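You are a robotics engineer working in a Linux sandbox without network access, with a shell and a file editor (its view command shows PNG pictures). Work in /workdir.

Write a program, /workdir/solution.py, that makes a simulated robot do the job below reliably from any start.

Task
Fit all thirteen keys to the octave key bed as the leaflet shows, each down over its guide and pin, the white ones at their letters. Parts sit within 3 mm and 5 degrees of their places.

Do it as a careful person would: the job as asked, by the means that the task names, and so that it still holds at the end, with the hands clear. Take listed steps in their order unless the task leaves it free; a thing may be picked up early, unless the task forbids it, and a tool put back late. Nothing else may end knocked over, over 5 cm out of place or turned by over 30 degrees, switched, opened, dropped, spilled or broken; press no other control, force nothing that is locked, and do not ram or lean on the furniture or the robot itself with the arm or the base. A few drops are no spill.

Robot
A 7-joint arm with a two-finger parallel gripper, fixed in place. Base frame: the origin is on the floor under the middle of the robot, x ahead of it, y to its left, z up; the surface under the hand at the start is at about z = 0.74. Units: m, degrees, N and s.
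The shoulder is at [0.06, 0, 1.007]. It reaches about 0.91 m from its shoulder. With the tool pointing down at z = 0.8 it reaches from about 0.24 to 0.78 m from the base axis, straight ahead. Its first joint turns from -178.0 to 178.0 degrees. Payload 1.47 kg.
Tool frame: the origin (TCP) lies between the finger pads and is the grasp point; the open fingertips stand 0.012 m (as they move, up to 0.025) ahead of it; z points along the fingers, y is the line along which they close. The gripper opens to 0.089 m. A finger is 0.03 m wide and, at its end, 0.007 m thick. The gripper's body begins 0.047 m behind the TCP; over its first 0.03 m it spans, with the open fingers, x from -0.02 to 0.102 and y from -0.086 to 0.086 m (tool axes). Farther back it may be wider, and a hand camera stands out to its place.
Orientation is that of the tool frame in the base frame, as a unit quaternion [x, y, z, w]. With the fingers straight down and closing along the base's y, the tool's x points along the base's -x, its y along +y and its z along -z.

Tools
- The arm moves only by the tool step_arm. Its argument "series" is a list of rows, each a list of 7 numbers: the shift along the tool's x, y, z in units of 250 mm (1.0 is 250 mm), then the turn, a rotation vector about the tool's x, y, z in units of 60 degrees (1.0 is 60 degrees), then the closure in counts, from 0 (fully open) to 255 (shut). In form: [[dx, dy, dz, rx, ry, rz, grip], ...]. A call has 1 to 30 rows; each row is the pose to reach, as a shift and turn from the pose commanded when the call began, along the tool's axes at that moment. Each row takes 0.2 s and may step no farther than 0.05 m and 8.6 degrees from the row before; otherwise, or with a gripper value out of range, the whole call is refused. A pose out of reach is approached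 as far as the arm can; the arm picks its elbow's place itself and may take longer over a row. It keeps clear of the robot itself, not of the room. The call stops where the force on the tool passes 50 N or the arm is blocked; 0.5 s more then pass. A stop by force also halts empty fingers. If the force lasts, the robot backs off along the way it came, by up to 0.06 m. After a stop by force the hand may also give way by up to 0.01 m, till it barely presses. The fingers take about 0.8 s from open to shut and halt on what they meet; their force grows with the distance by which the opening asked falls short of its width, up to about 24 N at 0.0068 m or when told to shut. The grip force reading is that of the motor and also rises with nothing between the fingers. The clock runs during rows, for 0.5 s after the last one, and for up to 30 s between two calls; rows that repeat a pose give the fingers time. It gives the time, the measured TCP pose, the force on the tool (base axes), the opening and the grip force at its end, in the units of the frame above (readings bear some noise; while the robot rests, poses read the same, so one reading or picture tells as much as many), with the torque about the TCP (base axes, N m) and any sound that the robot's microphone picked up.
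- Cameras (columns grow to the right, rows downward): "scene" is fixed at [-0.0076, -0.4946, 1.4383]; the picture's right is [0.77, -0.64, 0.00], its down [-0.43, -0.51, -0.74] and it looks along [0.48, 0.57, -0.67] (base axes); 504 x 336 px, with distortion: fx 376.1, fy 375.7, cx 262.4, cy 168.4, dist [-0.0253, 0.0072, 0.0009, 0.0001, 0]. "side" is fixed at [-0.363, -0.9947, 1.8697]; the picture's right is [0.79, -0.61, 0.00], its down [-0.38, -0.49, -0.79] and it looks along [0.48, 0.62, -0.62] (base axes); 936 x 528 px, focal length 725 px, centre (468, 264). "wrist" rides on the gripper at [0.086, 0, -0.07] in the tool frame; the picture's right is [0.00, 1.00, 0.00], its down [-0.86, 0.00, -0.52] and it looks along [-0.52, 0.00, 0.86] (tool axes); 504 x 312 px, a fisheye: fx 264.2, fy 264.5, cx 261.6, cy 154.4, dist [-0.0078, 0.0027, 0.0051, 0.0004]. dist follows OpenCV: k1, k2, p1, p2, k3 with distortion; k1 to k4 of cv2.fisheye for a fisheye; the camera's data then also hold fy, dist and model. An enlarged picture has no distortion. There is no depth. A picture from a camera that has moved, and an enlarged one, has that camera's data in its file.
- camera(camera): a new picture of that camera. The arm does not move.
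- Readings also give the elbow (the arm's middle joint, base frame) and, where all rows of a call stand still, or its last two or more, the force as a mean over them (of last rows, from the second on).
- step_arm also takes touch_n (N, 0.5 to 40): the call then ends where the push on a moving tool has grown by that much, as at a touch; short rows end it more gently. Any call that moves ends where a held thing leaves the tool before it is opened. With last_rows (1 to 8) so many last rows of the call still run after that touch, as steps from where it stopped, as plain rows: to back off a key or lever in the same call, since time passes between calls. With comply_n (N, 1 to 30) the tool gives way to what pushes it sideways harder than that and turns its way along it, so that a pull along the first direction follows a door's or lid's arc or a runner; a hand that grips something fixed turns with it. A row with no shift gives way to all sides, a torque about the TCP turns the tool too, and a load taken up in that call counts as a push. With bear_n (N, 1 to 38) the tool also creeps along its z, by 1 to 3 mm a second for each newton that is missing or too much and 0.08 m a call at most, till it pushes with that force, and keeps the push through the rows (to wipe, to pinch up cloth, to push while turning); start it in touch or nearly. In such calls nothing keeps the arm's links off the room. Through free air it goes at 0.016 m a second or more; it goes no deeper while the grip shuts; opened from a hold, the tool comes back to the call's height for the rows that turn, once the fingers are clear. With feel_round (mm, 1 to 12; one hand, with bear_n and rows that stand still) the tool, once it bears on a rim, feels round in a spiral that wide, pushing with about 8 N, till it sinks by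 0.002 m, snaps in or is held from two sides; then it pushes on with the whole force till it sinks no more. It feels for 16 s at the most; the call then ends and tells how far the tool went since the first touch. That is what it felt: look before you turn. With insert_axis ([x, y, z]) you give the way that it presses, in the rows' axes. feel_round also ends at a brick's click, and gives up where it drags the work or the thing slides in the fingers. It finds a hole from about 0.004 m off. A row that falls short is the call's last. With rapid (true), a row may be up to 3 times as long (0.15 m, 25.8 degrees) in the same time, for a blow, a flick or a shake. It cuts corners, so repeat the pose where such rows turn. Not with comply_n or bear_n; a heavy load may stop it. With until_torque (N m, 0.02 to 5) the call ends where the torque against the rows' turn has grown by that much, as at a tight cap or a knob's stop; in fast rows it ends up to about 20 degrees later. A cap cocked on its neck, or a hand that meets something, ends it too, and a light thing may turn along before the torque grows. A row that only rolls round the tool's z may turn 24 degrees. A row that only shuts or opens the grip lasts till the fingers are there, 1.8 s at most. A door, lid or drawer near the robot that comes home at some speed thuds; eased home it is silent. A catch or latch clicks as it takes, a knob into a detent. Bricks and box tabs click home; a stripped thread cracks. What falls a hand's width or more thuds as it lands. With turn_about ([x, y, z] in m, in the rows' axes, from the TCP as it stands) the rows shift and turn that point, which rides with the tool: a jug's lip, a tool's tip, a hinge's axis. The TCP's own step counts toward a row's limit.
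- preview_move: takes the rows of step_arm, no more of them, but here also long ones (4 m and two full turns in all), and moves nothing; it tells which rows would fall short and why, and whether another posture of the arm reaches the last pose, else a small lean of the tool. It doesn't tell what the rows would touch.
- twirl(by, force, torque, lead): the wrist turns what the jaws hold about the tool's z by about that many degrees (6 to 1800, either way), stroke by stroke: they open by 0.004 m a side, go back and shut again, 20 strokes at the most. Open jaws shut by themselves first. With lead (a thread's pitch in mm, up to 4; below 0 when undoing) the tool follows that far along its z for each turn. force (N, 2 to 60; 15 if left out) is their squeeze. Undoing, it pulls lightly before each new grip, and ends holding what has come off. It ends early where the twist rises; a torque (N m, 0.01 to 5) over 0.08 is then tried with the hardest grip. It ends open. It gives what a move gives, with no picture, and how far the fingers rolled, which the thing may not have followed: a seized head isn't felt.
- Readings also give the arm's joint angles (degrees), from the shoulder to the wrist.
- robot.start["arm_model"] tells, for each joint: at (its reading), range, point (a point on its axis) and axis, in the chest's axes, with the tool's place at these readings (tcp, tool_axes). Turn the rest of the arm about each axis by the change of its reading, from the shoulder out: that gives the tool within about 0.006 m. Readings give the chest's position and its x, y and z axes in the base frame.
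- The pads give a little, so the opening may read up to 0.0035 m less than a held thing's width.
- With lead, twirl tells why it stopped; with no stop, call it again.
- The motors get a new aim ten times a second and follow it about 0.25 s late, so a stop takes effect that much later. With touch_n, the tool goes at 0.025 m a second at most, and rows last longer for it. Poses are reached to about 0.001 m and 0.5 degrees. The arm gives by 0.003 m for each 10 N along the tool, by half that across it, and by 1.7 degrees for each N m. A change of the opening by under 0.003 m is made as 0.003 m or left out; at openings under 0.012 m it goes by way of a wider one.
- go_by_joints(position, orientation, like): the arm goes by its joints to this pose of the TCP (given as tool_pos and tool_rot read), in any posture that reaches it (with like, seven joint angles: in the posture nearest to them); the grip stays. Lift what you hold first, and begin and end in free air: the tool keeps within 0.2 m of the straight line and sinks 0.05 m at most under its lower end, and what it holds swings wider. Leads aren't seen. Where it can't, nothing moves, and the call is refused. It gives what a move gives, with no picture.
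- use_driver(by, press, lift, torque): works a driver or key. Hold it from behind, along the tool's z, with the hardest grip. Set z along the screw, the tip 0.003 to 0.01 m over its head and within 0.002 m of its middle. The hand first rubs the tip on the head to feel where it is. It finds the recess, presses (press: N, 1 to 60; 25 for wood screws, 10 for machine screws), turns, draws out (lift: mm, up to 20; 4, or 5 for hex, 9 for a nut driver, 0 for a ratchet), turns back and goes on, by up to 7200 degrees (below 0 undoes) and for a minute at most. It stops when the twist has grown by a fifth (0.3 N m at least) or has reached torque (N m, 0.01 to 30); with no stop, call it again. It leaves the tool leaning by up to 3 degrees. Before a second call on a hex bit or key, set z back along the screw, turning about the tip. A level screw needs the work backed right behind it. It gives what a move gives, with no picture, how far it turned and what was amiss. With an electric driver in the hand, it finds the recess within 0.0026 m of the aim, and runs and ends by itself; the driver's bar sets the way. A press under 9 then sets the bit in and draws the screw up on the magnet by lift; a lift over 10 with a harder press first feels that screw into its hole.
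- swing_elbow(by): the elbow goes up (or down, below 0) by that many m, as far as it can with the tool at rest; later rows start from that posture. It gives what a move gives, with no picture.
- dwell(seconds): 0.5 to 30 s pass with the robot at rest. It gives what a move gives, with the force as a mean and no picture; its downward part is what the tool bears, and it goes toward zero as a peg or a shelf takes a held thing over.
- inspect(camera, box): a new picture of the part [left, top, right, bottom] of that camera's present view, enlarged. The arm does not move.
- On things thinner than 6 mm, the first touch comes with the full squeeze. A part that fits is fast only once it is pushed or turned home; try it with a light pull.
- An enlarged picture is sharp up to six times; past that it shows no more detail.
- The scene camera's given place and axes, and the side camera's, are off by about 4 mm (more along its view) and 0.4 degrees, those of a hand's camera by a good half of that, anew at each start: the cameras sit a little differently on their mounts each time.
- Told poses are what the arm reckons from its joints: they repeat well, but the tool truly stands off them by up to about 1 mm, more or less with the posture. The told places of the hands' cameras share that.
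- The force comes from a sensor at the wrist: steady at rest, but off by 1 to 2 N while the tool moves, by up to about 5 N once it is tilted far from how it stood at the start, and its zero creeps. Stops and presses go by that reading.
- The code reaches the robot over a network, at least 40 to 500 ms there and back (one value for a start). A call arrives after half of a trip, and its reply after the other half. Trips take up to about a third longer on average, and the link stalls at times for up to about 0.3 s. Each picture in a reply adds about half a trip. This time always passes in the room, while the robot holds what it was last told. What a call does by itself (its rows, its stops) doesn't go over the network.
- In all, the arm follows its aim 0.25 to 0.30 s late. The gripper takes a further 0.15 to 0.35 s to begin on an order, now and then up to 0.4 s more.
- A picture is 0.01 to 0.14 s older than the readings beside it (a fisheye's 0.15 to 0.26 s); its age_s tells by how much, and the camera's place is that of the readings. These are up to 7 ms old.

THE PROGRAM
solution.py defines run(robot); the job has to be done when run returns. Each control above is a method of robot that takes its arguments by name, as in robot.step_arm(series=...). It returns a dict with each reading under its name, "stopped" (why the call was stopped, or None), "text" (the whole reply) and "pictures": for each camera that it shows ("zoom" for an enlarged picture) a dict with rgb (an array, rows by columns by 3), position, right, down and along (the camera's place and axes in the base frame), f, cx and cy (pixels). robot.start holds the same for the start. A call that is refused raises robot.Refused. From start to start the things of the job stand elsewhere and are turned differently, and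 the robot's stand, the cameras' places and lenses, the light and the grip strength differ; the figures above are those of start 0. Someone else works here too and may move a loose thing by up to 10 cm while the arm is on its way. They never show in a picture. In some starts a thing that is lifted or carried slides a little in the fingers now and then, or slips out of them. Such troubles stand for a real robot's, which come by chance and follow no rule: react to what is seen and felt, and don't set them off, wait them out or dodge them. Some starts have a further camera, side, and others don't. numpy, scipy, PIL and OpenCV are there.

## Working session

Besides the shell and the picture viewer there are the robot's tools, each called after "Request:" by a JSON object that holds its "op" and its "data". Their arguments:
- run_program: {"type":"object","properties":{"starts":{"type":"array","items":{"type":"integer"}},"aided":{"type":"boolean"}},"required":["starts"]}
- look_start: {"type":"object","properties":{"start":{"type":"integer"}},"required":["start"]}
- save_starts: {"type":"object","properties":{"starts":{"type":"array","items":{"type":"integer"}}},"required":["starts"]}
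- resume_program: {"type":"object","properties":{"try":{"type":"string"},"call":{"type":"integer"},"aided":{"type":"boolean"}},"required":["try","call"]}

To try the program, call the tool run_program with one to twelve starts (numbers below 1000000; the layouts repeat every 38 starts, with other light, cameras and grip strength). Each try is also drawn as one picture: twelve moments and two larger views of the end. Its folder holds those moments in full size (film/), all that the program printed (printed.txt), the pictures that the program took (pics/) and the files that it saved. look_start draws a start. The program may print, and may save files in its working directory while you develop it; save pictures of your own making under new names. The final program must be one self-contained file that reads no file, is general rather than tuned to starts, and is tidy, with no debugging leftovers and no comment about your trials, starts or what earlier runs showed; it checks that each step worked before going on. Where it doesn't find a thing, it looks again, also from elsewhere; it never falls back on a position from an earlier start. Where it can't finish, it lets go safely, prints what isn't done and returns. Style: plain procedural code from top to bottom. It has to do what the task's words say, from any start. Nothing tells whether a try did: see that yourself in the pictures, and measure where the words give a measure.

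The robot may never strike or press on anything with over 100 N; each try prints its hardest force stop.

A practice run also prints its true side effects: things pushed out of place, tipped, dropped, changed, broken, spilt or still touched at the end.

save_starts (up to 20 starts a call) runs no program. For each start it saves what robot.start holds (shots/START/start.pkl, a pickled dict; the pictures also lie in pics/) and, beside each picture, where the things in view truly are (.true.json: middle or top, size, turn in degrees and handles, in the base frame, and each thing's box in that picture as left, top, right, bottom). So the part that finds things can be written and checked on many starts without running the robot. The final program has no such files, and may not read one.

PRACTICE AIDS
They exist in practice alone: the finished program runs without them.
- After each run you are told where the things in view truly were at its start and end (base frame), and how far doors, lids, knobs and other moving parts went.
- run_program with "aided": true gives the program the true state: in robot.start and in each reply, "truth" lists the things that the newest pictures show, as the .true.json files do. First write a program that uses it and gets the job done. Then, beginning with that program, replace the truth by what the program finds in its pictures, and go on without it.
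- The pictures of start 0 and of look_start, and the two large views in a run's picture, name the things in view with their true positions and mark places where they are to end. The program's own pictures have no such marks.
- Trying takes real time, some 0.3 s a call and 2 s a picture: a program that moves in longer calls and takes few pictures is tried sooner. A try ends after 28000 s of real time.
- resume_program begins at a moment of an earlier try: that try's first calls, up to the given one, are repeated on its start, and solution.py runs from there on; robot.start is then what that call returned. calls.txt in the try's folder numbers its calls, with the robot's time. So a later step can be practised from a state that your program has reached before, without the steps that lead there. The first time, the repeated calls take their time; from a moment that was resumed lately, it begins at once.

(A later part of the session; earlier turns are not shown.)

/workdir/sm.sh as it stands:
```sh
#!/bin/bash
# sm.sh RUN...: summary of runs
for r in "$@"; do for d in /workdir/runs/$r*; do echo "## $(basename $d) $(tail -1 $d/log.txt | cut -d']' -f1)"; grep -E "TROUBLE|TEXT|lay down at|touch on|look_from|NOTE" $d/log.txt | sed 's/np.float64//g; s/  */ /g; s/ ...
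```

```bash
cd /workdir; ls; wc -l src/*.py; ./sm.sh 030 | head -150
```

```text
build.py
exp.py
kp.sh
lg.sh
mont.py
pics
replay.py
runs
shots
sm.sh
solution.py
src
start0
stress.sh
tmp
truths.py
    43 src/dbg.py
    65 src/explib.py
    62 src/fitlib.py
   331 src/p1_models.py
   568 src/p2_vision.py
   293 src/p3_arm.py
   216 src/p4_survey.py
   369 src/p5_pick.py
   218 src/p6_place.py
   115 src/p7_run.py
    26 src/stress.py
  2306 total
## 030_start12 [1041.5|587
[123.6|69] NOTE STRESS drop sharp 25 25 [-44.69 -6.96 127.43]
[125.7|70] TROUBLE the key slipped out of the fingers
[140.7|79] NOTE look round sharp 4 0.81 [376.45 432.23 765.15 -89.48 52.06 90.9 ]
[161.7|86] lay down at [192.05 655.6 745.13 77.58 63.52 -77.58]
[190.5|101] lay down at [412.05 215.6 789.78 51.4 91.75 91.75]
[222.5|116] lay down at [172.05 615.6 739.38 -0. -0. -100.32]
[347.4|187] lay down at [192.05 615.6 739.38 0. 0. -57.11]
[422.1|228] lay down at [192.05 615.6 739.38 0. 0. -57.11]
[633.2|356] TROUBLE step_arm was refused: row 1 steps farther than a row can; nothing moved
[633.2|356] lay down at [452.05 315.6 739.38 0. 0. -51.17]
[773.8|448] lay down at [232.05 575.6 739.38 0. 0. -61.64]
[839.4|488] lay down at [252.05 595.6 739.38 0. 0. -62.87]
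[868.6|502] NOTE STRESS drop high C 26 27 [82.4 -62.27 124.61]
[870.8|503] TROUBLE the key slipped out of the fingers
## 030_start16 [1068.8|654
[262.3|166] NOTE STRESS drop sharp 18 22 [60.52 -34.09 125.81]
[264.5|167] TROUBLE the key slipped out of the fingers
[279.7|178] NOTE look round sharp 4 0.54 [646.22 -105.79 740.85 2.28 -2.04 168.84]
[297.7|186] NOTE look round sharp 4 0.46 [648.2 -105.8 759.51 -122.3 10.49 119.5 ]
[408.1|248] NOTE look round sharp 4 0.79 [572.07 -22.93 772.38 -3.77 -0.18 -35.99]
[428.9|259] NOTE look round sharp 4 0.80 [571.53 -22.74 772.01 -3.51 0.94 -36.1 ]
[494.4|293] NOTE STRESS drop low C 25 26 [-82.54 -62.55 124.91]
[496.4|294] TROUBLE the key slipped out of the fingers
[529.6|315] NOTE look round low C 4 0.81 [297.71 44.42 739.31 -0.26 3.4 -5.4 ]
[570.5|335] NOTE look round low C 4 0.81 [296.4 44.6 739.47 -0.03 7.25 -5.45]
[935.2|585] NOTE STRESS drop high C 7 11 [75.33 7.08 125.24]
[937.4|586] TROUBLE the key slipped out of the fingers
[951.4|596] NOTE look round high C 4 0.74 [559.72 184.45 748.5 -59.24 -62.13 -71.69]
[974.0|603] lay down at [333.04 74.68 814.49 61.36 80.39 80.39]
## 030_start19 [1364.8|755
[186.5|111] TROUBLE the key sits badly in the fingers
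[186.5|111] lay down at [551.39 -102.44 739.77 0. 0. 123.22]
[257.2|154] NOTE STRESS drop sharp 3 7 [-52.46 -35.1 126.28]
[259.3|155] TROUBLE the key slipped out of the fingers
[277.8|168] NOTE look round sharp 4 0.88 [417.73 242.99 744.97 63.88 72.56 -64.38]
[301.0|180] NOTE look round sharp 4 0.85 [417.62 243.28 745.05 63.92 72.7 -64.49]
[324.7|187] touch on the way down [2.62 -0.47 -3.04 0.12 -0.13 -0.03]
[325.9|188] TROUBLE the fingers met something on the way to the key
[348.9|200] NOTE look round sharp 4 0.84 [417.56 243.29 744.89 64.11 72.74 -64.43]
[378.0|210] TROUBLE the fingers did not close on the key
[402.4|223] NOTE look round sharp 4 0.89 [417.87 239.61 744.58 65.48 70.72 -67.18]
[433.2|232] lay down at [531.39 -102.44 790.17 50.56 92.61 92.61]
[468.4|247] lay down at [571.39 -82.44 739.77 -0. -0. -99.16]
[534.1|288] lay down at [551.39 -102.44 739.77 0. 0. -56.78]
## 030_start2 [980.8|571
[174.8|96] NOTE STRESS drop sharp 21 25 [13.21 -16.56 125.97]
[177.0|97] TROUBLE the key slipped out of the fingers
[193.9|107] NOTE look round sharp 4 0.82 [418. 439.95 758.25 -0.05 0.53 164.84]
[216.2|114] lay down at [349.45 607.92 739.03 0. 0. 64.54]
[293.9|158] TROUBLE the key slipped out of the fingers
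[306.4|168] NOTE look round sharp 4 0.79 [193.06 445.51 744.83 9.17 92.82 -9.02]
[326.2|176] lay down at [429.45 187.92 789.43 54.35 88.62 88.62]
[356.1|190] lay down at [409.45 207.92 739.03 0. 0. 30.75]
[442.0|238] TROUBLE the key sits badly in the fingers
[442.0|238] lay down at [335.99 594.65 747.41 -8.6 -5.25 64.21]
[504.6|279] TROUBLE the key does not go into its seat
[504.6|279] lay down at [349.45 607.92 739.03 0. 0. 64.54]
[569.2|323] TROUBLE step_arm was refused: row 1 steps farther than a row can; nothing moved
[569.2|323] lay down at [369.45 227.92 739.03 0. 0. 36.37]
## 030_start31 [1124.2|640
[129.1|75] TROUBLE the key sits badly in the fingers
[129.1|75] lay down at [549.03 282.25 739.52 -0. -0. -150.01]
[203.7|120] NOTE STRESS drop sharp 7 7 [-2.94 -7.52 126.49]
[206.0|121] TROUBLE the key slipped out of the fingers
[217.5|130] NOTE look round sharp 4 0.91 [379.44 421.5 758.99 0.24 -0.21 -38.11]
[235.7|138] lay down at [569.03 322.25 739.52 0. 0. -57.66]
[453.3|282] TROUBLE the key is not where it was
[470.8|293] lay down at [529.03 342.25 739.52 0. 0. -53.88]
[492.8|307] NOTE STRESS drop E 4 6 [-35.36 -61.3 125.55]
[495.1|308] TROUBLE the key slipped out of the fingers
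[506.6|317] NOTE look round E 4 0.87 [458.75 368.06 772.24 -58.72 -79.43 -56.32]
[531.3|327] NOTE look round E 4 0.85 [458.75 368.45 772.39 -57.56 -77.94 -57.13]
[556.3|334] lay down at [469.03 282.25 814.52 73.89 61.57 61.57]
[583.8|343] TROUBLE the key is not where it was
## 030_start37 [815.4|524
[148.6|88] NOTE STRESS drop sharp 10 14 [-35.86 21.79 126.81]
[150.8|89] TROUBLE the key slipped out of the fingers
[171.7|103] NOTE look round sharp 4 0.74 [411.82 227.88 782.95 -2.8 -1.19 -28.89]
[345.3|222] TEXT {'out of reach, approached as far as the arm can': "row 1 (row 1: the arm would meet the robot's body; short by 0.006 m and 0.0 degre
[345.3|222] touch on the way down [0.84 0.34 -28.53 0.14 0.03 0.2 ]
[346.3|223] TROUBLE the fingers met something on the way to the key
[407.2|263] NOTE STRESS drop D 12 12 [-58.99 -62. 125.41]
[409.4|264] TROUBLE the key slipped out of the fingers
[435.5|282] NOTE look round D 4 0.83 [374.59 154.22 793.72 -8.41 30.82 7.4 ]
[578.7|374] NOTE STRESS drop G 9 13 [21.42 -33.92 124.21]
[580.9|375] TROUBLE the key slipped out of the fingers
[592.4|384] NOTE look round G 4 0.81 [492.72 211.8 789.85 -4.63 11.78 -37.5 ]
[770.5|497] TROUBLE the key D sharp is not down in its seat
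[793.6|514] NOTE look round sharp 4 0.76 [391.33 166.29 759.24 -0.38 -4.66 1.14]
## 030_start4 [1023.3|523
[95.0|43] TROUBLE the key slipped out of the fingers
[109.5|52] NOTE look round sharp 4 0.78 [668.98 213.12 739.69 -0.16 -0.91 -25.57]
[289.3|147] NOTE STRESS drop sharp 3 6 [55.8 3.25 126.4 ]
[292.1|148] TROUBLE the key slipped out of the fingers
[308.1|158] NOTE look round sharp 4 0.76 [536.35 321.31 739.38 -0.18 -0.34 -70.04]
[522.4|272] TROUBLE the fingers did not close on the key
[541.9|282] lay down at [535.52 292.32 739.93 0. 0. -58.42]
[616.5|323] NOTE STRESS drop F 9 10 [-11.49 -61.87 124.07]
[619.3|324] TROUBLE the key slipped out of the fingers
[635.2|334] NOTE look round F 4 0.73 [454.15 363.12 783.29 47.01 99.14 -27.1 ]
[663.5|341] lay down at [475.52 252.32 814.93 14.45 119.99 119.99]
[707.1|355] lay down at [515.52 272.32 739.93 0. 0. -59.13]
[784.1|396] NOTE STRESS drop G 3 4 [11.9 -61.98 125.12]
[786.4|397] TROUBLE the key slipped out of the fingers
## 030_start8 [936.0|474
[193.6|97] NOTE STRESS drop sharp 21 24 [8.8 1.42 126.29]
[195.8|98] TROUBLE the key slipped out of the fingers
[212.0|107] NOTE look round sharp 4 0.86 [305.05 488.22 774.49 14.4 18.06 101.24]
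[374.8|193] NOTE STRESS drop low C 8 8 [-82.83 -62.05 124.11]
[377.2|194] TROUBLE the key slipped out of the fingers
[395.8|204] NOTE look round low C 4 0.93 [403.22 406.5 777.59 4.28 8.16 118.48]
[684.4|350] NOTE STRESS drop A 22 23 [35.69 -62.52 124.76]
[686.8|351] TROUBLE the key slipped out of the fingers
[703.5|360] NOTE look round A 4 0.94 [380.23 531.12 785.01 0.79 12.71 86.84]
[732.1|367] lay down at [474.07 360.07 738.01 0. 0. -48.99]
[803.3|407] TROUBLE the key slipped out of the fingers
[821.1|416] NOTE look round B 4 0.94 [34.17 601.25 737.87 0.55 -0.51 105.83]
```

```bash
cd /workdir; cat build.py; python3 build.py final; wc solution.py; sed -n 1,520p solution.py
```

```text
import sys,glob,re
def build(dev=True,parts=None):
    t='\n\n'.join(open(f).read().rstrip()+'\n' for f in sorted(glob.glob('/workdir/src/p[0-9]_*.py')) if parts is None or int(f.split('/')[-1][1]) in parts)
    if dev: return t+'\n\n'+open('/workdir/src/dbg.py').read()
    return ''.join(l for l in t.splitlines(True) if not l.rstrip().endswith('#DBG')).rstrip()+'\n'
def load(parts=None):
    import types
    m=types.ModuleType('sol');src=build(True,parts);open('/tmp/sol_dev.py','w').write(src);exec(compile(src,'/tmp/sol_dev.py','exec'),m.__dict__);m._LOG['echo']=True;return m
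if __name__=='__main__':
    t=build(len(sys.argv)<2);compile(t,'solution.py','exec');open('/workdir/solution.py','w').write(t);print(len(t.splitlines()),'lines')
2060 lines
 2060 12574 97874 solution.py
"""Fit thirteen keys to the octave key bed, in the order of its leaflet.

Lengths are in mm and angles in degrees; poses are 4 x 4 matrices. Bed and key frames have
x to the player's right, y from the front to the pins and z up from the underside.
"""
import contextlib
import functools
import itertools

import cv2
import numpy as np
from numpy.linalg import inv, norm
from scipy.optimize import least_squares
from scipy.spatial import ConvexHull
from scipy.spatial.transform import Rotation

# ---------------------------------------------------------------- measures

PITCH = 165 / 7
WHITE_X = [(i - 3.5) * PITCH for i in range(8)]
SHARP_X = [-73.07, -44.79, -3.37, 23.57, 50.51]
WHITE_NAMES = ["low C", "D", "E", "F", "G", "A", "B", "high C"]
SHARP_NAMES = ["C sharp", "D sharp", "F sharp", "G sharp", "A sharp"]
TAILS = [(-11.3, 2.7), (-7.3, 7.3), (-2.7, 11.3), (-11.3, 1.65),
         (-8.4, 5.0), (-5.0, 8.4), (-1.65, 11.3), (-11.3, 11.3)]
DOT_COLOURS = [(.78, .16, .16), (.93, .50, .16), (.93, .80, .20), (.18, .58, .25),
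               (.13, .62, .64), (.16, .28, .75), (.46, .20, .64), (.78, .16, .16)]
KEY_HEIGHT, SHARP_HEIGHT = 19.6, 31.0
FELT_Z, GUIDE_Z, PIN_Z, PIN_Y = 19.8, 34.3, 44.5, 52.03
CARRY_Z = 88.0
LEAFLET_LEAN = 62.0

SHOULDER = np.array([60.0, 0.0, 1007.0])
ARM_SPAN, UPPER_ARM, WRIST_BACK, WRIST_SIDE = 649.0, 298.0, 246.8, 76.0
FULL_OPENING = 88.8

world = {}


class Trouble(Exception):
    """A step that did not work."""


# ---------------------------------------------------------------- poses and solids

def shift(x=0.0, y=0.0, z=0.0):
    pose = np.eye(4)
    pose[:3, 3] = x, y, z
    return pose


def twist(six):
    pose = shift(*six[:3])
    pose[:3, :3] = Rotation.from_rotvec(six[3:], degrees=True).as_matrix()
    return pose


def untwist(pose):
    return np.r_[pose[:3, 3], Rotation.from_matrix(pose[:3, :3]).as_rotvec(degrees=True)]


def turn(axis, angle):
    first, second = {"x": (1, 2), "y": (2, 0), "z": (0, 1)}[axis]
    pose = np.eye(4)
    pose[first, first] = pose[second, second] = np.cos(np.radians(angle))
    pose[second, first] = np.sin(np.radians(angle))
    pose[first, second] = -pose[second, first]
    return pose


def apply(pose, points):
    return np.asarray(points, float) @ pose[:3, :3].T + pose[:3, 3]


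def heading(vector):
    return np.degrees(np.arctan2(vector[1], vector[0]))


def wrap(angle):
    return (angle + 180) % 360 - 180


def on_table(x, y, yaw):
    return shift(x, y, world["table"]) @ turn("z", yaw)


def grid(*axes):
    return np.stack(np.meshgrid(*axes, indexing="ij"), -1).reshape(-1, len(axes)).astype(float)


def spread(limit, step):
    count = int(round(limit / step))
    return np.arange(-count, count + 1) * step


def box(x0, x1, y0, y1, z0, z1):
    """A convex solid is six planes (a, b, c, d), with a x + b y + c z + d below 0 inside."""
    return np.array([[-1, 0, 0, x0], [1, 0, 0, -x1], [0, -1, 0, y0],
                     [0, 1, 0, -y1], [0, 0, -1, z0], [0, 0, 1, -z1]], float)


def plane(normal, point):
    normal = np.array(normal) / norm(normal)
    return np.r_[normal, -normal @ point]


def placed_at(pose, solids):
    return np.reshape(solids, (-1, 6, 4)) @ inv(pose)


def joined(groups):
    return np.concatenate([np.zeros((0, 6, 4))] + list(groups))


def gap(points, solids):
    """For each point, a lower bound of its distance from the solids."""
    if not len(solids):
        return np.full(len(points), 1e3)
    planes = solids.transpose(1, 0, 2).reshape(-1, 4)
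    heights = planes[:, :3] @ points.T + planes[:, 3:]
    return heights.reshape(6, len(solids), -1).max(0).min(0)


def blocked(points, eye, solids, skin=0.2):
    """For each point, whether the line from it to the eye passes through a solid."""
    if not len(solids):
        return np.zeros(len(points), bool)
    planes = solids.transpose(1, 0, 2).reshape(-1, 4)
    here = (planes[:, :3] @ points.T + planes[:, 3:] + skin).reshape(6, len(solids), -1)
    there = (planes[:, :3] @ eye + planes[:, 3] + skin).reshape(6, len(solids), 1)
    cross = here / (here - there + 1e-9)
    enter = np.where(here > 0, np.where(there > 0, 2.0, cross), 0.0).max(0)
    leave = np.where(there > 0, np.where(here > 0, -1.0, cross), 1.0).min(0)
    return (enter < leave).any(0)


def shell(x0, x1, y0, y1, z0, z1, step):
    """Points on the faces of a box."""
    limits = np.array([[x0, x1], [y0, y1], [z0, z1]], float)
    points = grid(*[np.linspace(a, b, int(np.ceil(abs(b - a) / step)) + 1) for a, b in limits])
    return points[(np.isclose(points, limits[:, 0]) | np.isclose(points, limits[:, 1])).any(1)]


# ---------------------------------------------------------------- models of the things

def segment(start, end):
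    """Edge samples are rows of a point and the edge's direction there."""
    start, end = np.array(start, float), np.array(end, float)
    length = norm(end - start)
    if length < 2:
        return np.zeros((0, 6))
    count = int(np.ceil(1.6 * np.sqrt(length)))
    margin = min(0.3, 1.6 / length)
    points = start + np.linspace(margin, 1 - margin, count)[:, None] * (end - start)
    return np.c_[points, np.tile((end - start) / length, (count, 1))]


def outline(corners, z):
    return np.vstack([segment((*a, z), (*b, z)) for a, b in zip(corners, corners[1:] + corners[:1])])


def rectangle(x0, x1, y0, y1, z):
    return outline([(x0, y0), (x1, y0), (x1, y1), (x0, y1)], z)


def ring(x, y, z, radius, count):
    angles = np.arange(count) * 2 * np.pi / count
    cos, sin = np.cos(angles), np.sin(angles)
    return np.c_[x + radius * cos, y + radius * sin, z + 0 * cos, -sin, cos, 0 * cos]


def white_model(index):
    left, right = TAILS[index]
    top, hole = KEY_HEIGHT, ((left + right) / 2, 66.05)
    corners = [(-11.3, -75), (11.3, -75), (11.3, -27), (right, -27),
               (right, 75), (left, 75), (left, -27), (-11.3, -27)]
    posts = [(-11.3, -75), (11.3, -75), (left, 75), (right, 75)]
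    posts += [(x, -27) for x, tail in ((-11.3, left), (11.3, right)) if x != tail]
    edges = [outline(corners, 0), outline(corners, top), ring(0, -62.1, top, 6.95, 20),
             ring(*hole, top, 2.45, 10), ring(*hole, 0, 2.45, 10), rectangle(-9.3, 9.3, -73, -29, 0)]
    edges += [segment((*p, 0), (*p, top)) for p in posts]
    return {"name": WHITE_NAMES[index], "white": index, "edges": np.vstack(edges), "outer_only": None,
            "solids": np.array([box(-11.3, 11.3, -75, -27, 0, top), box(left, right, -30, 75, 0, top)]),
            "skin": np.vstack([shell(-11.3, 11.3, -75, -27, 0, top, 12), shell(left, right, -27, 75, 0, top, 12)]),
            "corners": grid((-11.3, 11.3), (-75, 75), (0, top)), "core": grid(hole[:1], range(-55, 70, 10), (top / 2,)),
            "rails": grid(sorted({-11.3, left, right, 11.3}), (0, top)), "rim": ring(*hole, top, 2.45, 40),
            "hole": np.r_[hole, 0], "pocket": np.array([0, -67.7, 0]), "half_length": 75.0}


def sharp_model():
    low, top = KEY_HEIGHT, SHARP_HEIGHT
    inner = [ring(0, 41.4, low, 2.78, 14), ring(0, 41.4, 0, 2.45, 14), rectangle(-3.5, 3.5, -48.3, -22.5, 0),
             rectangle(-5.55, 5.55, 33.1, 50.25, low), rectangle(-4.4, 4.4, -45.3, 32.9, top)]
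    outer = [rectangle(-5.7, 5.7, -50.35, 50.35, 0), segment((-5.7, -50.35, low), (5.7, -50.35, low))]
    for side in (-1, 1):
        x = 5.7 * side
        outer += [segment((x, -50.4, low), (x, 33, low))[::2], segment((x, 33, low), (4.5 * side, 33, top))[::2],
                  segment((x, -50.35, 0), (x, -50.35, low))[::2], segment((x, 50.35, 0), (x, 50.35, low))[::2],
                  segment((x, -50.35, low), (4.5 * side, -45.3, top))[::2]]
    inner, outer = np.vstack(inner), np.vstack(outer)
    crown = box(0, 0, 0, 33, low - 0.6, top)
    crown[:3] = (plane((-11.4, 0, 1.15), (-5.75, 0, low)), plane((11.4, 0, 1.15), (5.75, 0, low)),
                 plane((0, -11.4, 5.1), (0, -50.4, low)))
    return {"name": "sharp", "white": None, "edges": np.vstack([inner, outer]),
            "outer_only": np.r_[np.zeros(len(inner), bool), np.ones(len(outer), bool)],
            "solids": np.array([box(-5.75, 5.75, -50.4, 50.4, 0, low), crown]),
            "skin": shell(-5.75, 5.75, -50.4, 50.4, 0, top, 12),
            "corners": grid((-5.75, 5.75), (-50.4, 50.4), (0, top)), "core": grid((0,), spread(30, 10), (8, 22)),
            "rails": np.vstack([grid((-5.7, 5.7), (0, low)), grid((-4.4, 4.4), (top,))]),
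            "rim": ring(0, 41.4, low, 2.78, 40),
            "hole": np.array([0, 41.4, 0]), "pocket": np.array([0, -43.2, 0]), "half_length": 50.4}


def bed_model():
    edges = [rectangle(-94.8, 94.8, 68.5, 110, 42)]
    solids = [box(-109.6, 109.6, -111.5, 110, 0, FELT_Z), box(-96.5, 96.5, -111.5, -91.4, 0, 24),
              box(-94.8, 94.8, 68.5, 110, 0, 42)]
    edges += [segment((-94, y, 24), (94, y, 24)) for y in (-111.5, -91.4)]
    for x0, x1 in ((-109.6, -96.6), (96.6, 109.6)):
        edges.append(rectangle(x0, x1, -112.2, 110.3, 28.4))
        solids.append(box(x0, x1, -112.2, 110.3, 0, 28.4))
    for x in WHITE_X:
        edges += [ring(x - 5.03, -101.75, 24.05, 4.08, 12),
                  rectangle(x - 8.3, x + 8.3, -85.75, -77.6, GUIDE_Z)[::2]]
        solids.append(box(x - 8.3, x + 8.3, -85.75, -77.6, 0, GUIDE_Z))
    for x in SHARP_X:
        edges.append(rectangle(x - 2.85, x + 2.85, -36.6, -28.6, GUIDE_Z)[::2])
        solids.append(box(x - 2.85, x + 2.85, -36.6, -28.6, 0, GUIDE_Z))
    edges += [ring(29.93 + 6 * i, 77.16 + 6 * j, 42.05, 1.55, 4) for i in range(0, 10, 3) for j in range(0, 5, 2)]
    return {"edges": np.vstack(edges), "outer_only": None, "solids": np.array(solids),
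            "pins": box(-89, 85, PIN_Y - 2, PIN_Y + 2, 0, PIN_Z),
            "corners": grid((-110, 110), (-112, 112), (20, 42))}


def leaflet_model():
    """The leaflet's frame lies in the middle of its foot line, with y towards its back."""
    board = turn("x", LEAFLET_LEAN)
    edges = np.vstack([rectangle(-210, 210, 3, 300, 0), rectangle(107, 196, 18, 112, 0),
                       segment((-203, 142, 0), (203, 142, 0))]
                      + [segment((u, 10, 0), (u, 270, 0)) for u in (-101.5, 0, 101.5)])
    wedge = box(-210, 210, 0, 195, 0, 266)
    wedge[2] = plane(board[:3, 2], (0, 0, 0))
    cells = grid((-146, -47, 53, 152), (66, 198), (0,))
    dark = grid((-22, 22), (-14, 14), (0,))
    light = np.array([(-42, 26, 0), (42, -24, 0), (-5, 43, 0), (28, 36, 0), (-28, -36, 0), (10, -44, 0)])
    return {"edges": np.c_[apply(board, edges[:, :3]), edges[:, 3:] @ board[:3, :3].T],
            "outer_only": None, "solids": wedge[None],
            "spots": apply(board, (cells[:, None] + np.vstack([dark, light])).reshape(-1, 3))}


def in_frame_of(frame, model):
    """The same key, described in a frame that is turned against its own."""
    edges = np.c_[model["edges"][:, :3] @ frame[:3, :3], model["edges"][:, 3:] @ frame[:3, :3]]
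    return model | {"edges": edges, "solids": placed_at(inv(frame), model["solids"])}


WHITES = [white_model(i) for i in range(8)]
SHARP, BED, LEAFLET = sharp_model(), bed_model(), leaflet_model()
SEATS = [{"name": name, "model": SHARP, "pose": shift(x, PIN_Y - SHARP["hole"][1], FELT_Z)}
         for name, x in zip(SHARP_NAMES, SHARP_X)]
SEATS += [{"name": model["name"], "model": model, "pose": shift(x, PIN_Y - model["hole"][1], FELT_Z)}
          for model, x in zip(WHITES, WHITE_X)]


UPRIGHT, ON_END, UPSIDE_DOWN = 0, 1, 3
RESTS = [np.eye(4), turn("x", 90), turn("y", -90), turn("y", 180), turn("y", 90)]


def lowest(model, pose):
    return apply(pose, model["corners"])[:, 2].min()


def resting(model, rest):
    """A key's pose on a level plane through the origin: upright, on its head end, or with another face up."""
    return shift(z=-lowest(model, RESTS[rest])) @ RESTS[rest]


def is_upright(pose):
    return pose[2, 2] > 0.997 and abs(pose[2, 3] - world["table"]) < 4


def tip_depth(opening):
    """How far the fingertips stand ahead of the TCP."""
    return float(np.interp(opening, (0, 12, 23, 30, 37, 54, 72, 89), (24.5, 25.2, 25.3, 25.1, 24.5, 22.2, 18.2, 12.3)))


def finger_boxes(opening):
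    tip, inner = tip_depth(opening), opening / 2
    half = [(-16, 16, inner, inner + 7, tip - 12, tip), (-16, 16, inner, inner + 13, tip - 38, tip - 11),
            (-14, 14, inner, inner + 20, tip - 54, tip - 36), (-8, 8, inner, inner + 36, tip - 64, tip - 46),
            (-8, 8, inner, inner + 49 - opening / 13, tip - 92, tip - 58)]
    return half + [(x0, x1, -y1, -y0, z0, z1) for x0, x1, y0, y1, z0, z1 in half]


BODY_POINTS = np.vstack([shell(*limits, 18) for limits in (
    (-27, 27, -52, 52, -90, -42), (-37, 37, -52, 52, -180, -90), (-58, -33, -18, 18, -124, -82),
    (76, 110, -17, 17, -100, -64), (36, 84, -12, 12, -130, -92), (-38, 38, -38, 38, -290, -180))])


@functools.lru_cache(maxsize=None)
def hand_points_at(opening):
    fingers = [shell(*limits, 5 if limits[5] > -5 else 12) for limits in finger_boxes(opening)]
    return np.vstack(fingers + [BODY_POINTS])


def hand_points(opening):
    return hand_points_at(round(2 * opening) / 2)


def on_known_table(points, margin=0.0):
    """Whether the points lie among the places where things have been seen on the table."""
    ground = np.array(world["ground"] + list(apply(world["bed"], BED["corners"])[:, :2]))
    sides = ConvexHull(ground).equations
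    return (points[:, :2] @ sides[:, :2].T + sides[:, 2]).max(1) < margin


def things(without=None, thin=False):
    """The solids on the table, but for one thing; with thin, the row of pins counts as one."""
    groups = [placed_at(key["pose"], key["model"]["solids"]) for key in world["loose"] if key is not without]
    if world["bed"] is not None:
        groups += [placed_at(world["bed"] @ seat["pose"], seat["model"]["solids"])
                   for seat in world["fitted"] if seat is not without]
        if without is not BED:
            groups.append(placed_at(world["bed"], BED["solids"]))
        if thin:
            groups.append(placed_at(world["bed"], BED["pins"]))
    if world["leaflet"] is not None and without is not LEAFLET:
        groups.append(placed_at(world["leaflet"], LEAFLET["solids"]))
    return joined(groups)


# ---------------------------------------------------------------- pictures

def told_pose(picture):
    left, _, right = np.linalg.svd(np.array([picture["right"], picture["down"], picture["along"]]).T)
    pose = shift(*np.array(picture["position"]) * 1000)
    pose[:3, :3] = left @ right
    return pose


def make_view(picture, on_hand=True):
    """A picture with its camera's pose and the parts of the hand that stand in its way."""
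    view = {"lens": picture, "rgb": np.asarray(picture["rgb"], np.float32), "told": told_pose(picture)}
    view["camera"], view["hand"], view["held"], view["slopes"] = view["told"], joined([]), joined([]), {}
    view["log"] = np.log(view["rgb"] + 15)
    view["smooth"] = np.sqrt(cv2.GaussianBlur(view["rgb"], (0, 0), 0.6) + 25)
    if on_hand:
        view["camera"] = view["told"] @ world["eye"]
        view["tool"] = view["told"] @ inv(world["mount"])
        view["hand"] = finger_solids(view["tool"], opening_now())
        if world["held"]:
            view["held"] = placed_at(view["tool"] @ world["held"]["pose"], world["held"]["model"]["solids"])
    return view


def finger_solids(tool, opening):
    return placed_at(tool, [box(*limits) - [0, 0, 0, 1.2] for limits in finger_boxes(opening)])


def opening_now():
    return world["reading"]["opening"] * 1000


def project(lens, points):
    """Pixels of points given in the camera's frame."""
    x, y, z = points[..., 0], points[..., 1], points[..., 2]
    k = lens.get("dist")
    if lens.get("model") == "fisheye":
        off = np.hypot(x, y) + 1e-9
        angle = np.arctan2(off, z)
        square = angle * angle
        scale = angle * (1 + square * (k[0] + square * (k[1] + square * (k[2] + square * k[3])))) / off
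        x, y = x * scale, y * scale
    else:
        x, y = x / np.maximum(z, 1), y / np.maximum(z, 1)
        if k is not None:
            square = np.minimum(x * x + y * y, 2)
            scale = 1 + square * (k[0] + square * (k[1] + square * k[4]))
            x, y = (x * scale + 2 * k[2] * x * y + k[3] * (square + 2 * x * x),
                    y * scale + 2 * k[3] * x * y + k[2] * (square + 2 * y * y))
    return np.stack([lens["f"] * x + lens["cx"], lens.get("fy", lens["f"]) * y + lens["cy"]], -1)


def pixels(view, points):
    return project(view["lens"], apply(inv(view["camera"]), points))


def in_frame(lens, spots, margin=3):
    rows, columns = np.shape(lens["rgb"])[:2]
    return ((spots > margin) & (spots < (columns - 1 - margin, rows - 1 - margin))).all(-1)


def sample(image, spots, how=cv2.INTER_LINEAR):
    """The image's values at a 2-d array of pixels."""
    spots = spots.astype(np.float32)
    return np.concatenate([cv2.remap(image, part[..., 0], part[..., 1], how, borderMode=cv2.BORDER_REPLICATE)
                           for part in np.array_split(spots, len(spots) // 30000 + 1)])


def colours(view, points):
    return sample(view["rgb"], pixels(view, points)[None])[0]


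def top_view(view, centre, half, height, step):
    """The picture laid flat on a level plane: (log colours, where they are valid, the points)."""
    offsets = spread(half, step)
    points = grid(centre[0] + offsets, centre[1] + offsets, (world["table"] + height,))
    spots = pixels(view, points).reshape(len(offsets), len(offsets), 2)
    points = points.reshape(len(offsets), len(offsets), 3)
    coarse = points[::4, ::4]
    hidden = blocked(coarse.reshape(-1, 3), view["camera"][:3, 3], view["hand"], -1).reshape(coarse.shape[:2])
    hidden = hidden.repeat(4, 0).repeat(4, 1)[:len(offsets), :len(offsets)]
    return sample(view["log"], spots), in_frame(view["lens"], spots, 1) & ~hidden, points


# ---------------------------------------------------------------- fitting a model to edges

def seen_edges(view, model, pose, solids):
    """The model's visible edge samples: points, pixels, unit normals, and pixels per twist of the pose."""
    to_camera = inv(view["camera"]) @ pose
    eye = inv(to_camera)[:3, 3]
    points, along = model["edges"][:, :3], model["edges"][:, 3:]
    keep = in_frame(view["lens"], project(view["lens"], apply(to_camera, points)))
    keep &= ~blocked(points, eye, model["solids"])
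    if model["outer_only"] is not None:
        sight = points - eye
        aside = np.cross(sight, along)
        aside *= 0.2 / norm(aside, axis=1, keepdims=True)
        sides = [blocked(points + sight + sign * aside, eye, model["solids"], 0) for sign in (-1, 1)]
        keep &= ~model["outer_only"] | (sides[0] != sides[1])
    keep[keep] = ~blocked(apply(pose, points[keep]), view["camera"][:3, 3], joined([solids, view["hand"]]))
    points, along = points[keep], along[keep]
    spots = project(view["lens"], apply(to_camera, points))
    per_mm = np.stack([project(view["lens"], apply(to_camera, points + 0.01 * axis)) - spots
                       for axis in np.eye(3)], -1) / 0.01
    tangent = (per_mm @ along[:, :, None])[..., 0]
    normal = tangent[:, ::-1] * (-1, 1) / (norm(tangent, axis=1, keepdims=True) + 1e-9)
    per_degree = np.radians(np.cross(points[:, None], per_mm))
    return points, spots, normal, np.concatenate([per_mm, per_degree], -1)


def pixels_per_mm(motion):
    return np.median(norm(motion[:, :, :3], axis=(1, 2))) / np.sqrt(2)


def slopes(view, blur):
    """The colour structure tensor of the picture, scaled so that a step reads as its height squared."""
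    if blur not in view["slopes"]:
        image = cv2.GaussianBlur(view["log"], (0, 0), blur) * (blur + 0.5) * 2.5 / 8
        dx, dy = cv2.Sobel(image, -1, 1, 0), cv2.Sobel(image, -1, 0, 1)
        view["slopes"][blur] = np.stack([(dx * dx).mean(-1), (dx * dy).mean(-1), (dy * dy).mean(-1)], -1)
    return view["slopes"][blur]


def edge_strength(view, spots, normal, blur):
    """From 0 to 1, how plainly the picture has an edge with that normal at each of a 2-d array of pixels."""
    xx, xy, yy = np.moveaxis(sample(slopes(view, blur), spots), -1, 0)
    nx, ny = np.moveaxis(normal.astype(np.float32), -1, 0)
    across = np.maximum(xx * nx * nx + 2 * xy * nx * ny + yy * ny * ny, 0)
    strength = np.maximum(np.sqrt(across) - np.sqrt(np.maximum(xx + yy - across, 0)), 0)
    return strength / (strength + 0.3)


def as_list(views):
    return views if isinstance(views, list) else [views]


def search(views, model, pose, twists, step, solids):
    """Of the poses pose @ twist, spaced about step mm, the one with most edges under it, and its score."""
    total, count = np.zeros(len(twists)), 0
    for view in as_list(views):
        _, spots, normal, motion = seen_edges(view, model, pose, solids)
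        if len(spots) >= 20:
            moved = spots + (twists @ motion.reshape(-1, 6).T).reshape(len(twists), -1, 2)
            blur = max(0.75, round(2 * pixels_per_mm(motion) * step) / 4)
            total, count = total + edge_strength(view, moved, normal, blur).sum(1), count + len(spots)
    best = int(np.argmax(total))
    return (pose @ twist(twists[best]), total[best] / count) if count else (pose, 0.0)


def nearest_edges(view, spots, normal, reach):
    """For each sample, how many pixels along its normal the picture's edge lies, and a weight for it."""
    steps = spread(reach + 1, 0.25)
    profile = sample(view["smooth"], spots[:, None] + steps[:, None] * normal[:, None], cv2.INTER_CUBIC)
    slope, steps = norm(profile[:, 4:] - profile[:, :-4], axis=-1), steps[2:-2]
    before, here, after = slope[:, :-2], slope[:, 1:-1], slope[:, 2:]
    peaks = here * (here >= before) * (here > after) * np.exp(-0.5 * (steps[1:-1] / reach) ** 2)
    at = np.arange(len(spots)), np.argmax(peaks, 1)
    offset = steps[1:-1][at[1]] + 0.125 * np.clip(
        (before[at] - after[at]) / (before[at] - 2 * here[at] + after[at] - 1e-9), -1, 1)
    return offset, np.clip((here[at] - 0.15) / 0.6, 0, 1) * (peaks[at] > 0)


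def edge_misses(view, model, pose, solids, reach):
    """Rows of how far each visible sample lies from an edge, its weight, and its shift per twist of the pose."""
    _, spots, normal, motion = seen_edges(view, model, pose, solids)
    if len(spots) < 20:
        return np.zeros((0, 8))
    unit = max(1.0, 0.38 * pixels_per_mm(motion))
    offset, weight = nearest_edges(view, spots, normal, reach * unit)
    return np.c_[offset / unit, weight, (normal[:, None] @ motion)[:, 0] / unit]


def refine(views, model, pose, freedom, solids, reaches=(3, 2, 1.5, 1.25)):
    """Draw the pose onto the pictures' edges; freedom is how far each part of its twist may be off.

    Returns the pose, the share of visible samples that lie on an edge, and their number.
    """
    start, stiffness = pose, 1 / np.array(freedom, float) ** 2
    for reach in reaches:
        rows = np.vstack([edge_misses(view, model, pose, solids, reach) for view in as_list(views)])
        if not len(rows):
            return pose, 0.0, 0
        offset, weight, rates = rows[:, 0], rows[:, 1], rows[:, 2:]
        gone, change = untwist(inv(start) @ pose), np.zeros(6)
        for _ in range(4):
            trust = weight / (1 + ((offset - rates @ change) / (0.3 * reach)) ** 2) / 0.6 ** 2
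            change = np.linalg.solve(rates.T @ (rates * trust[:, None]) + np.diag(stiffness),
                                     rates.T @ (trust * offset) - stiffness * gone)
        pose = pose @ twist(change)
```

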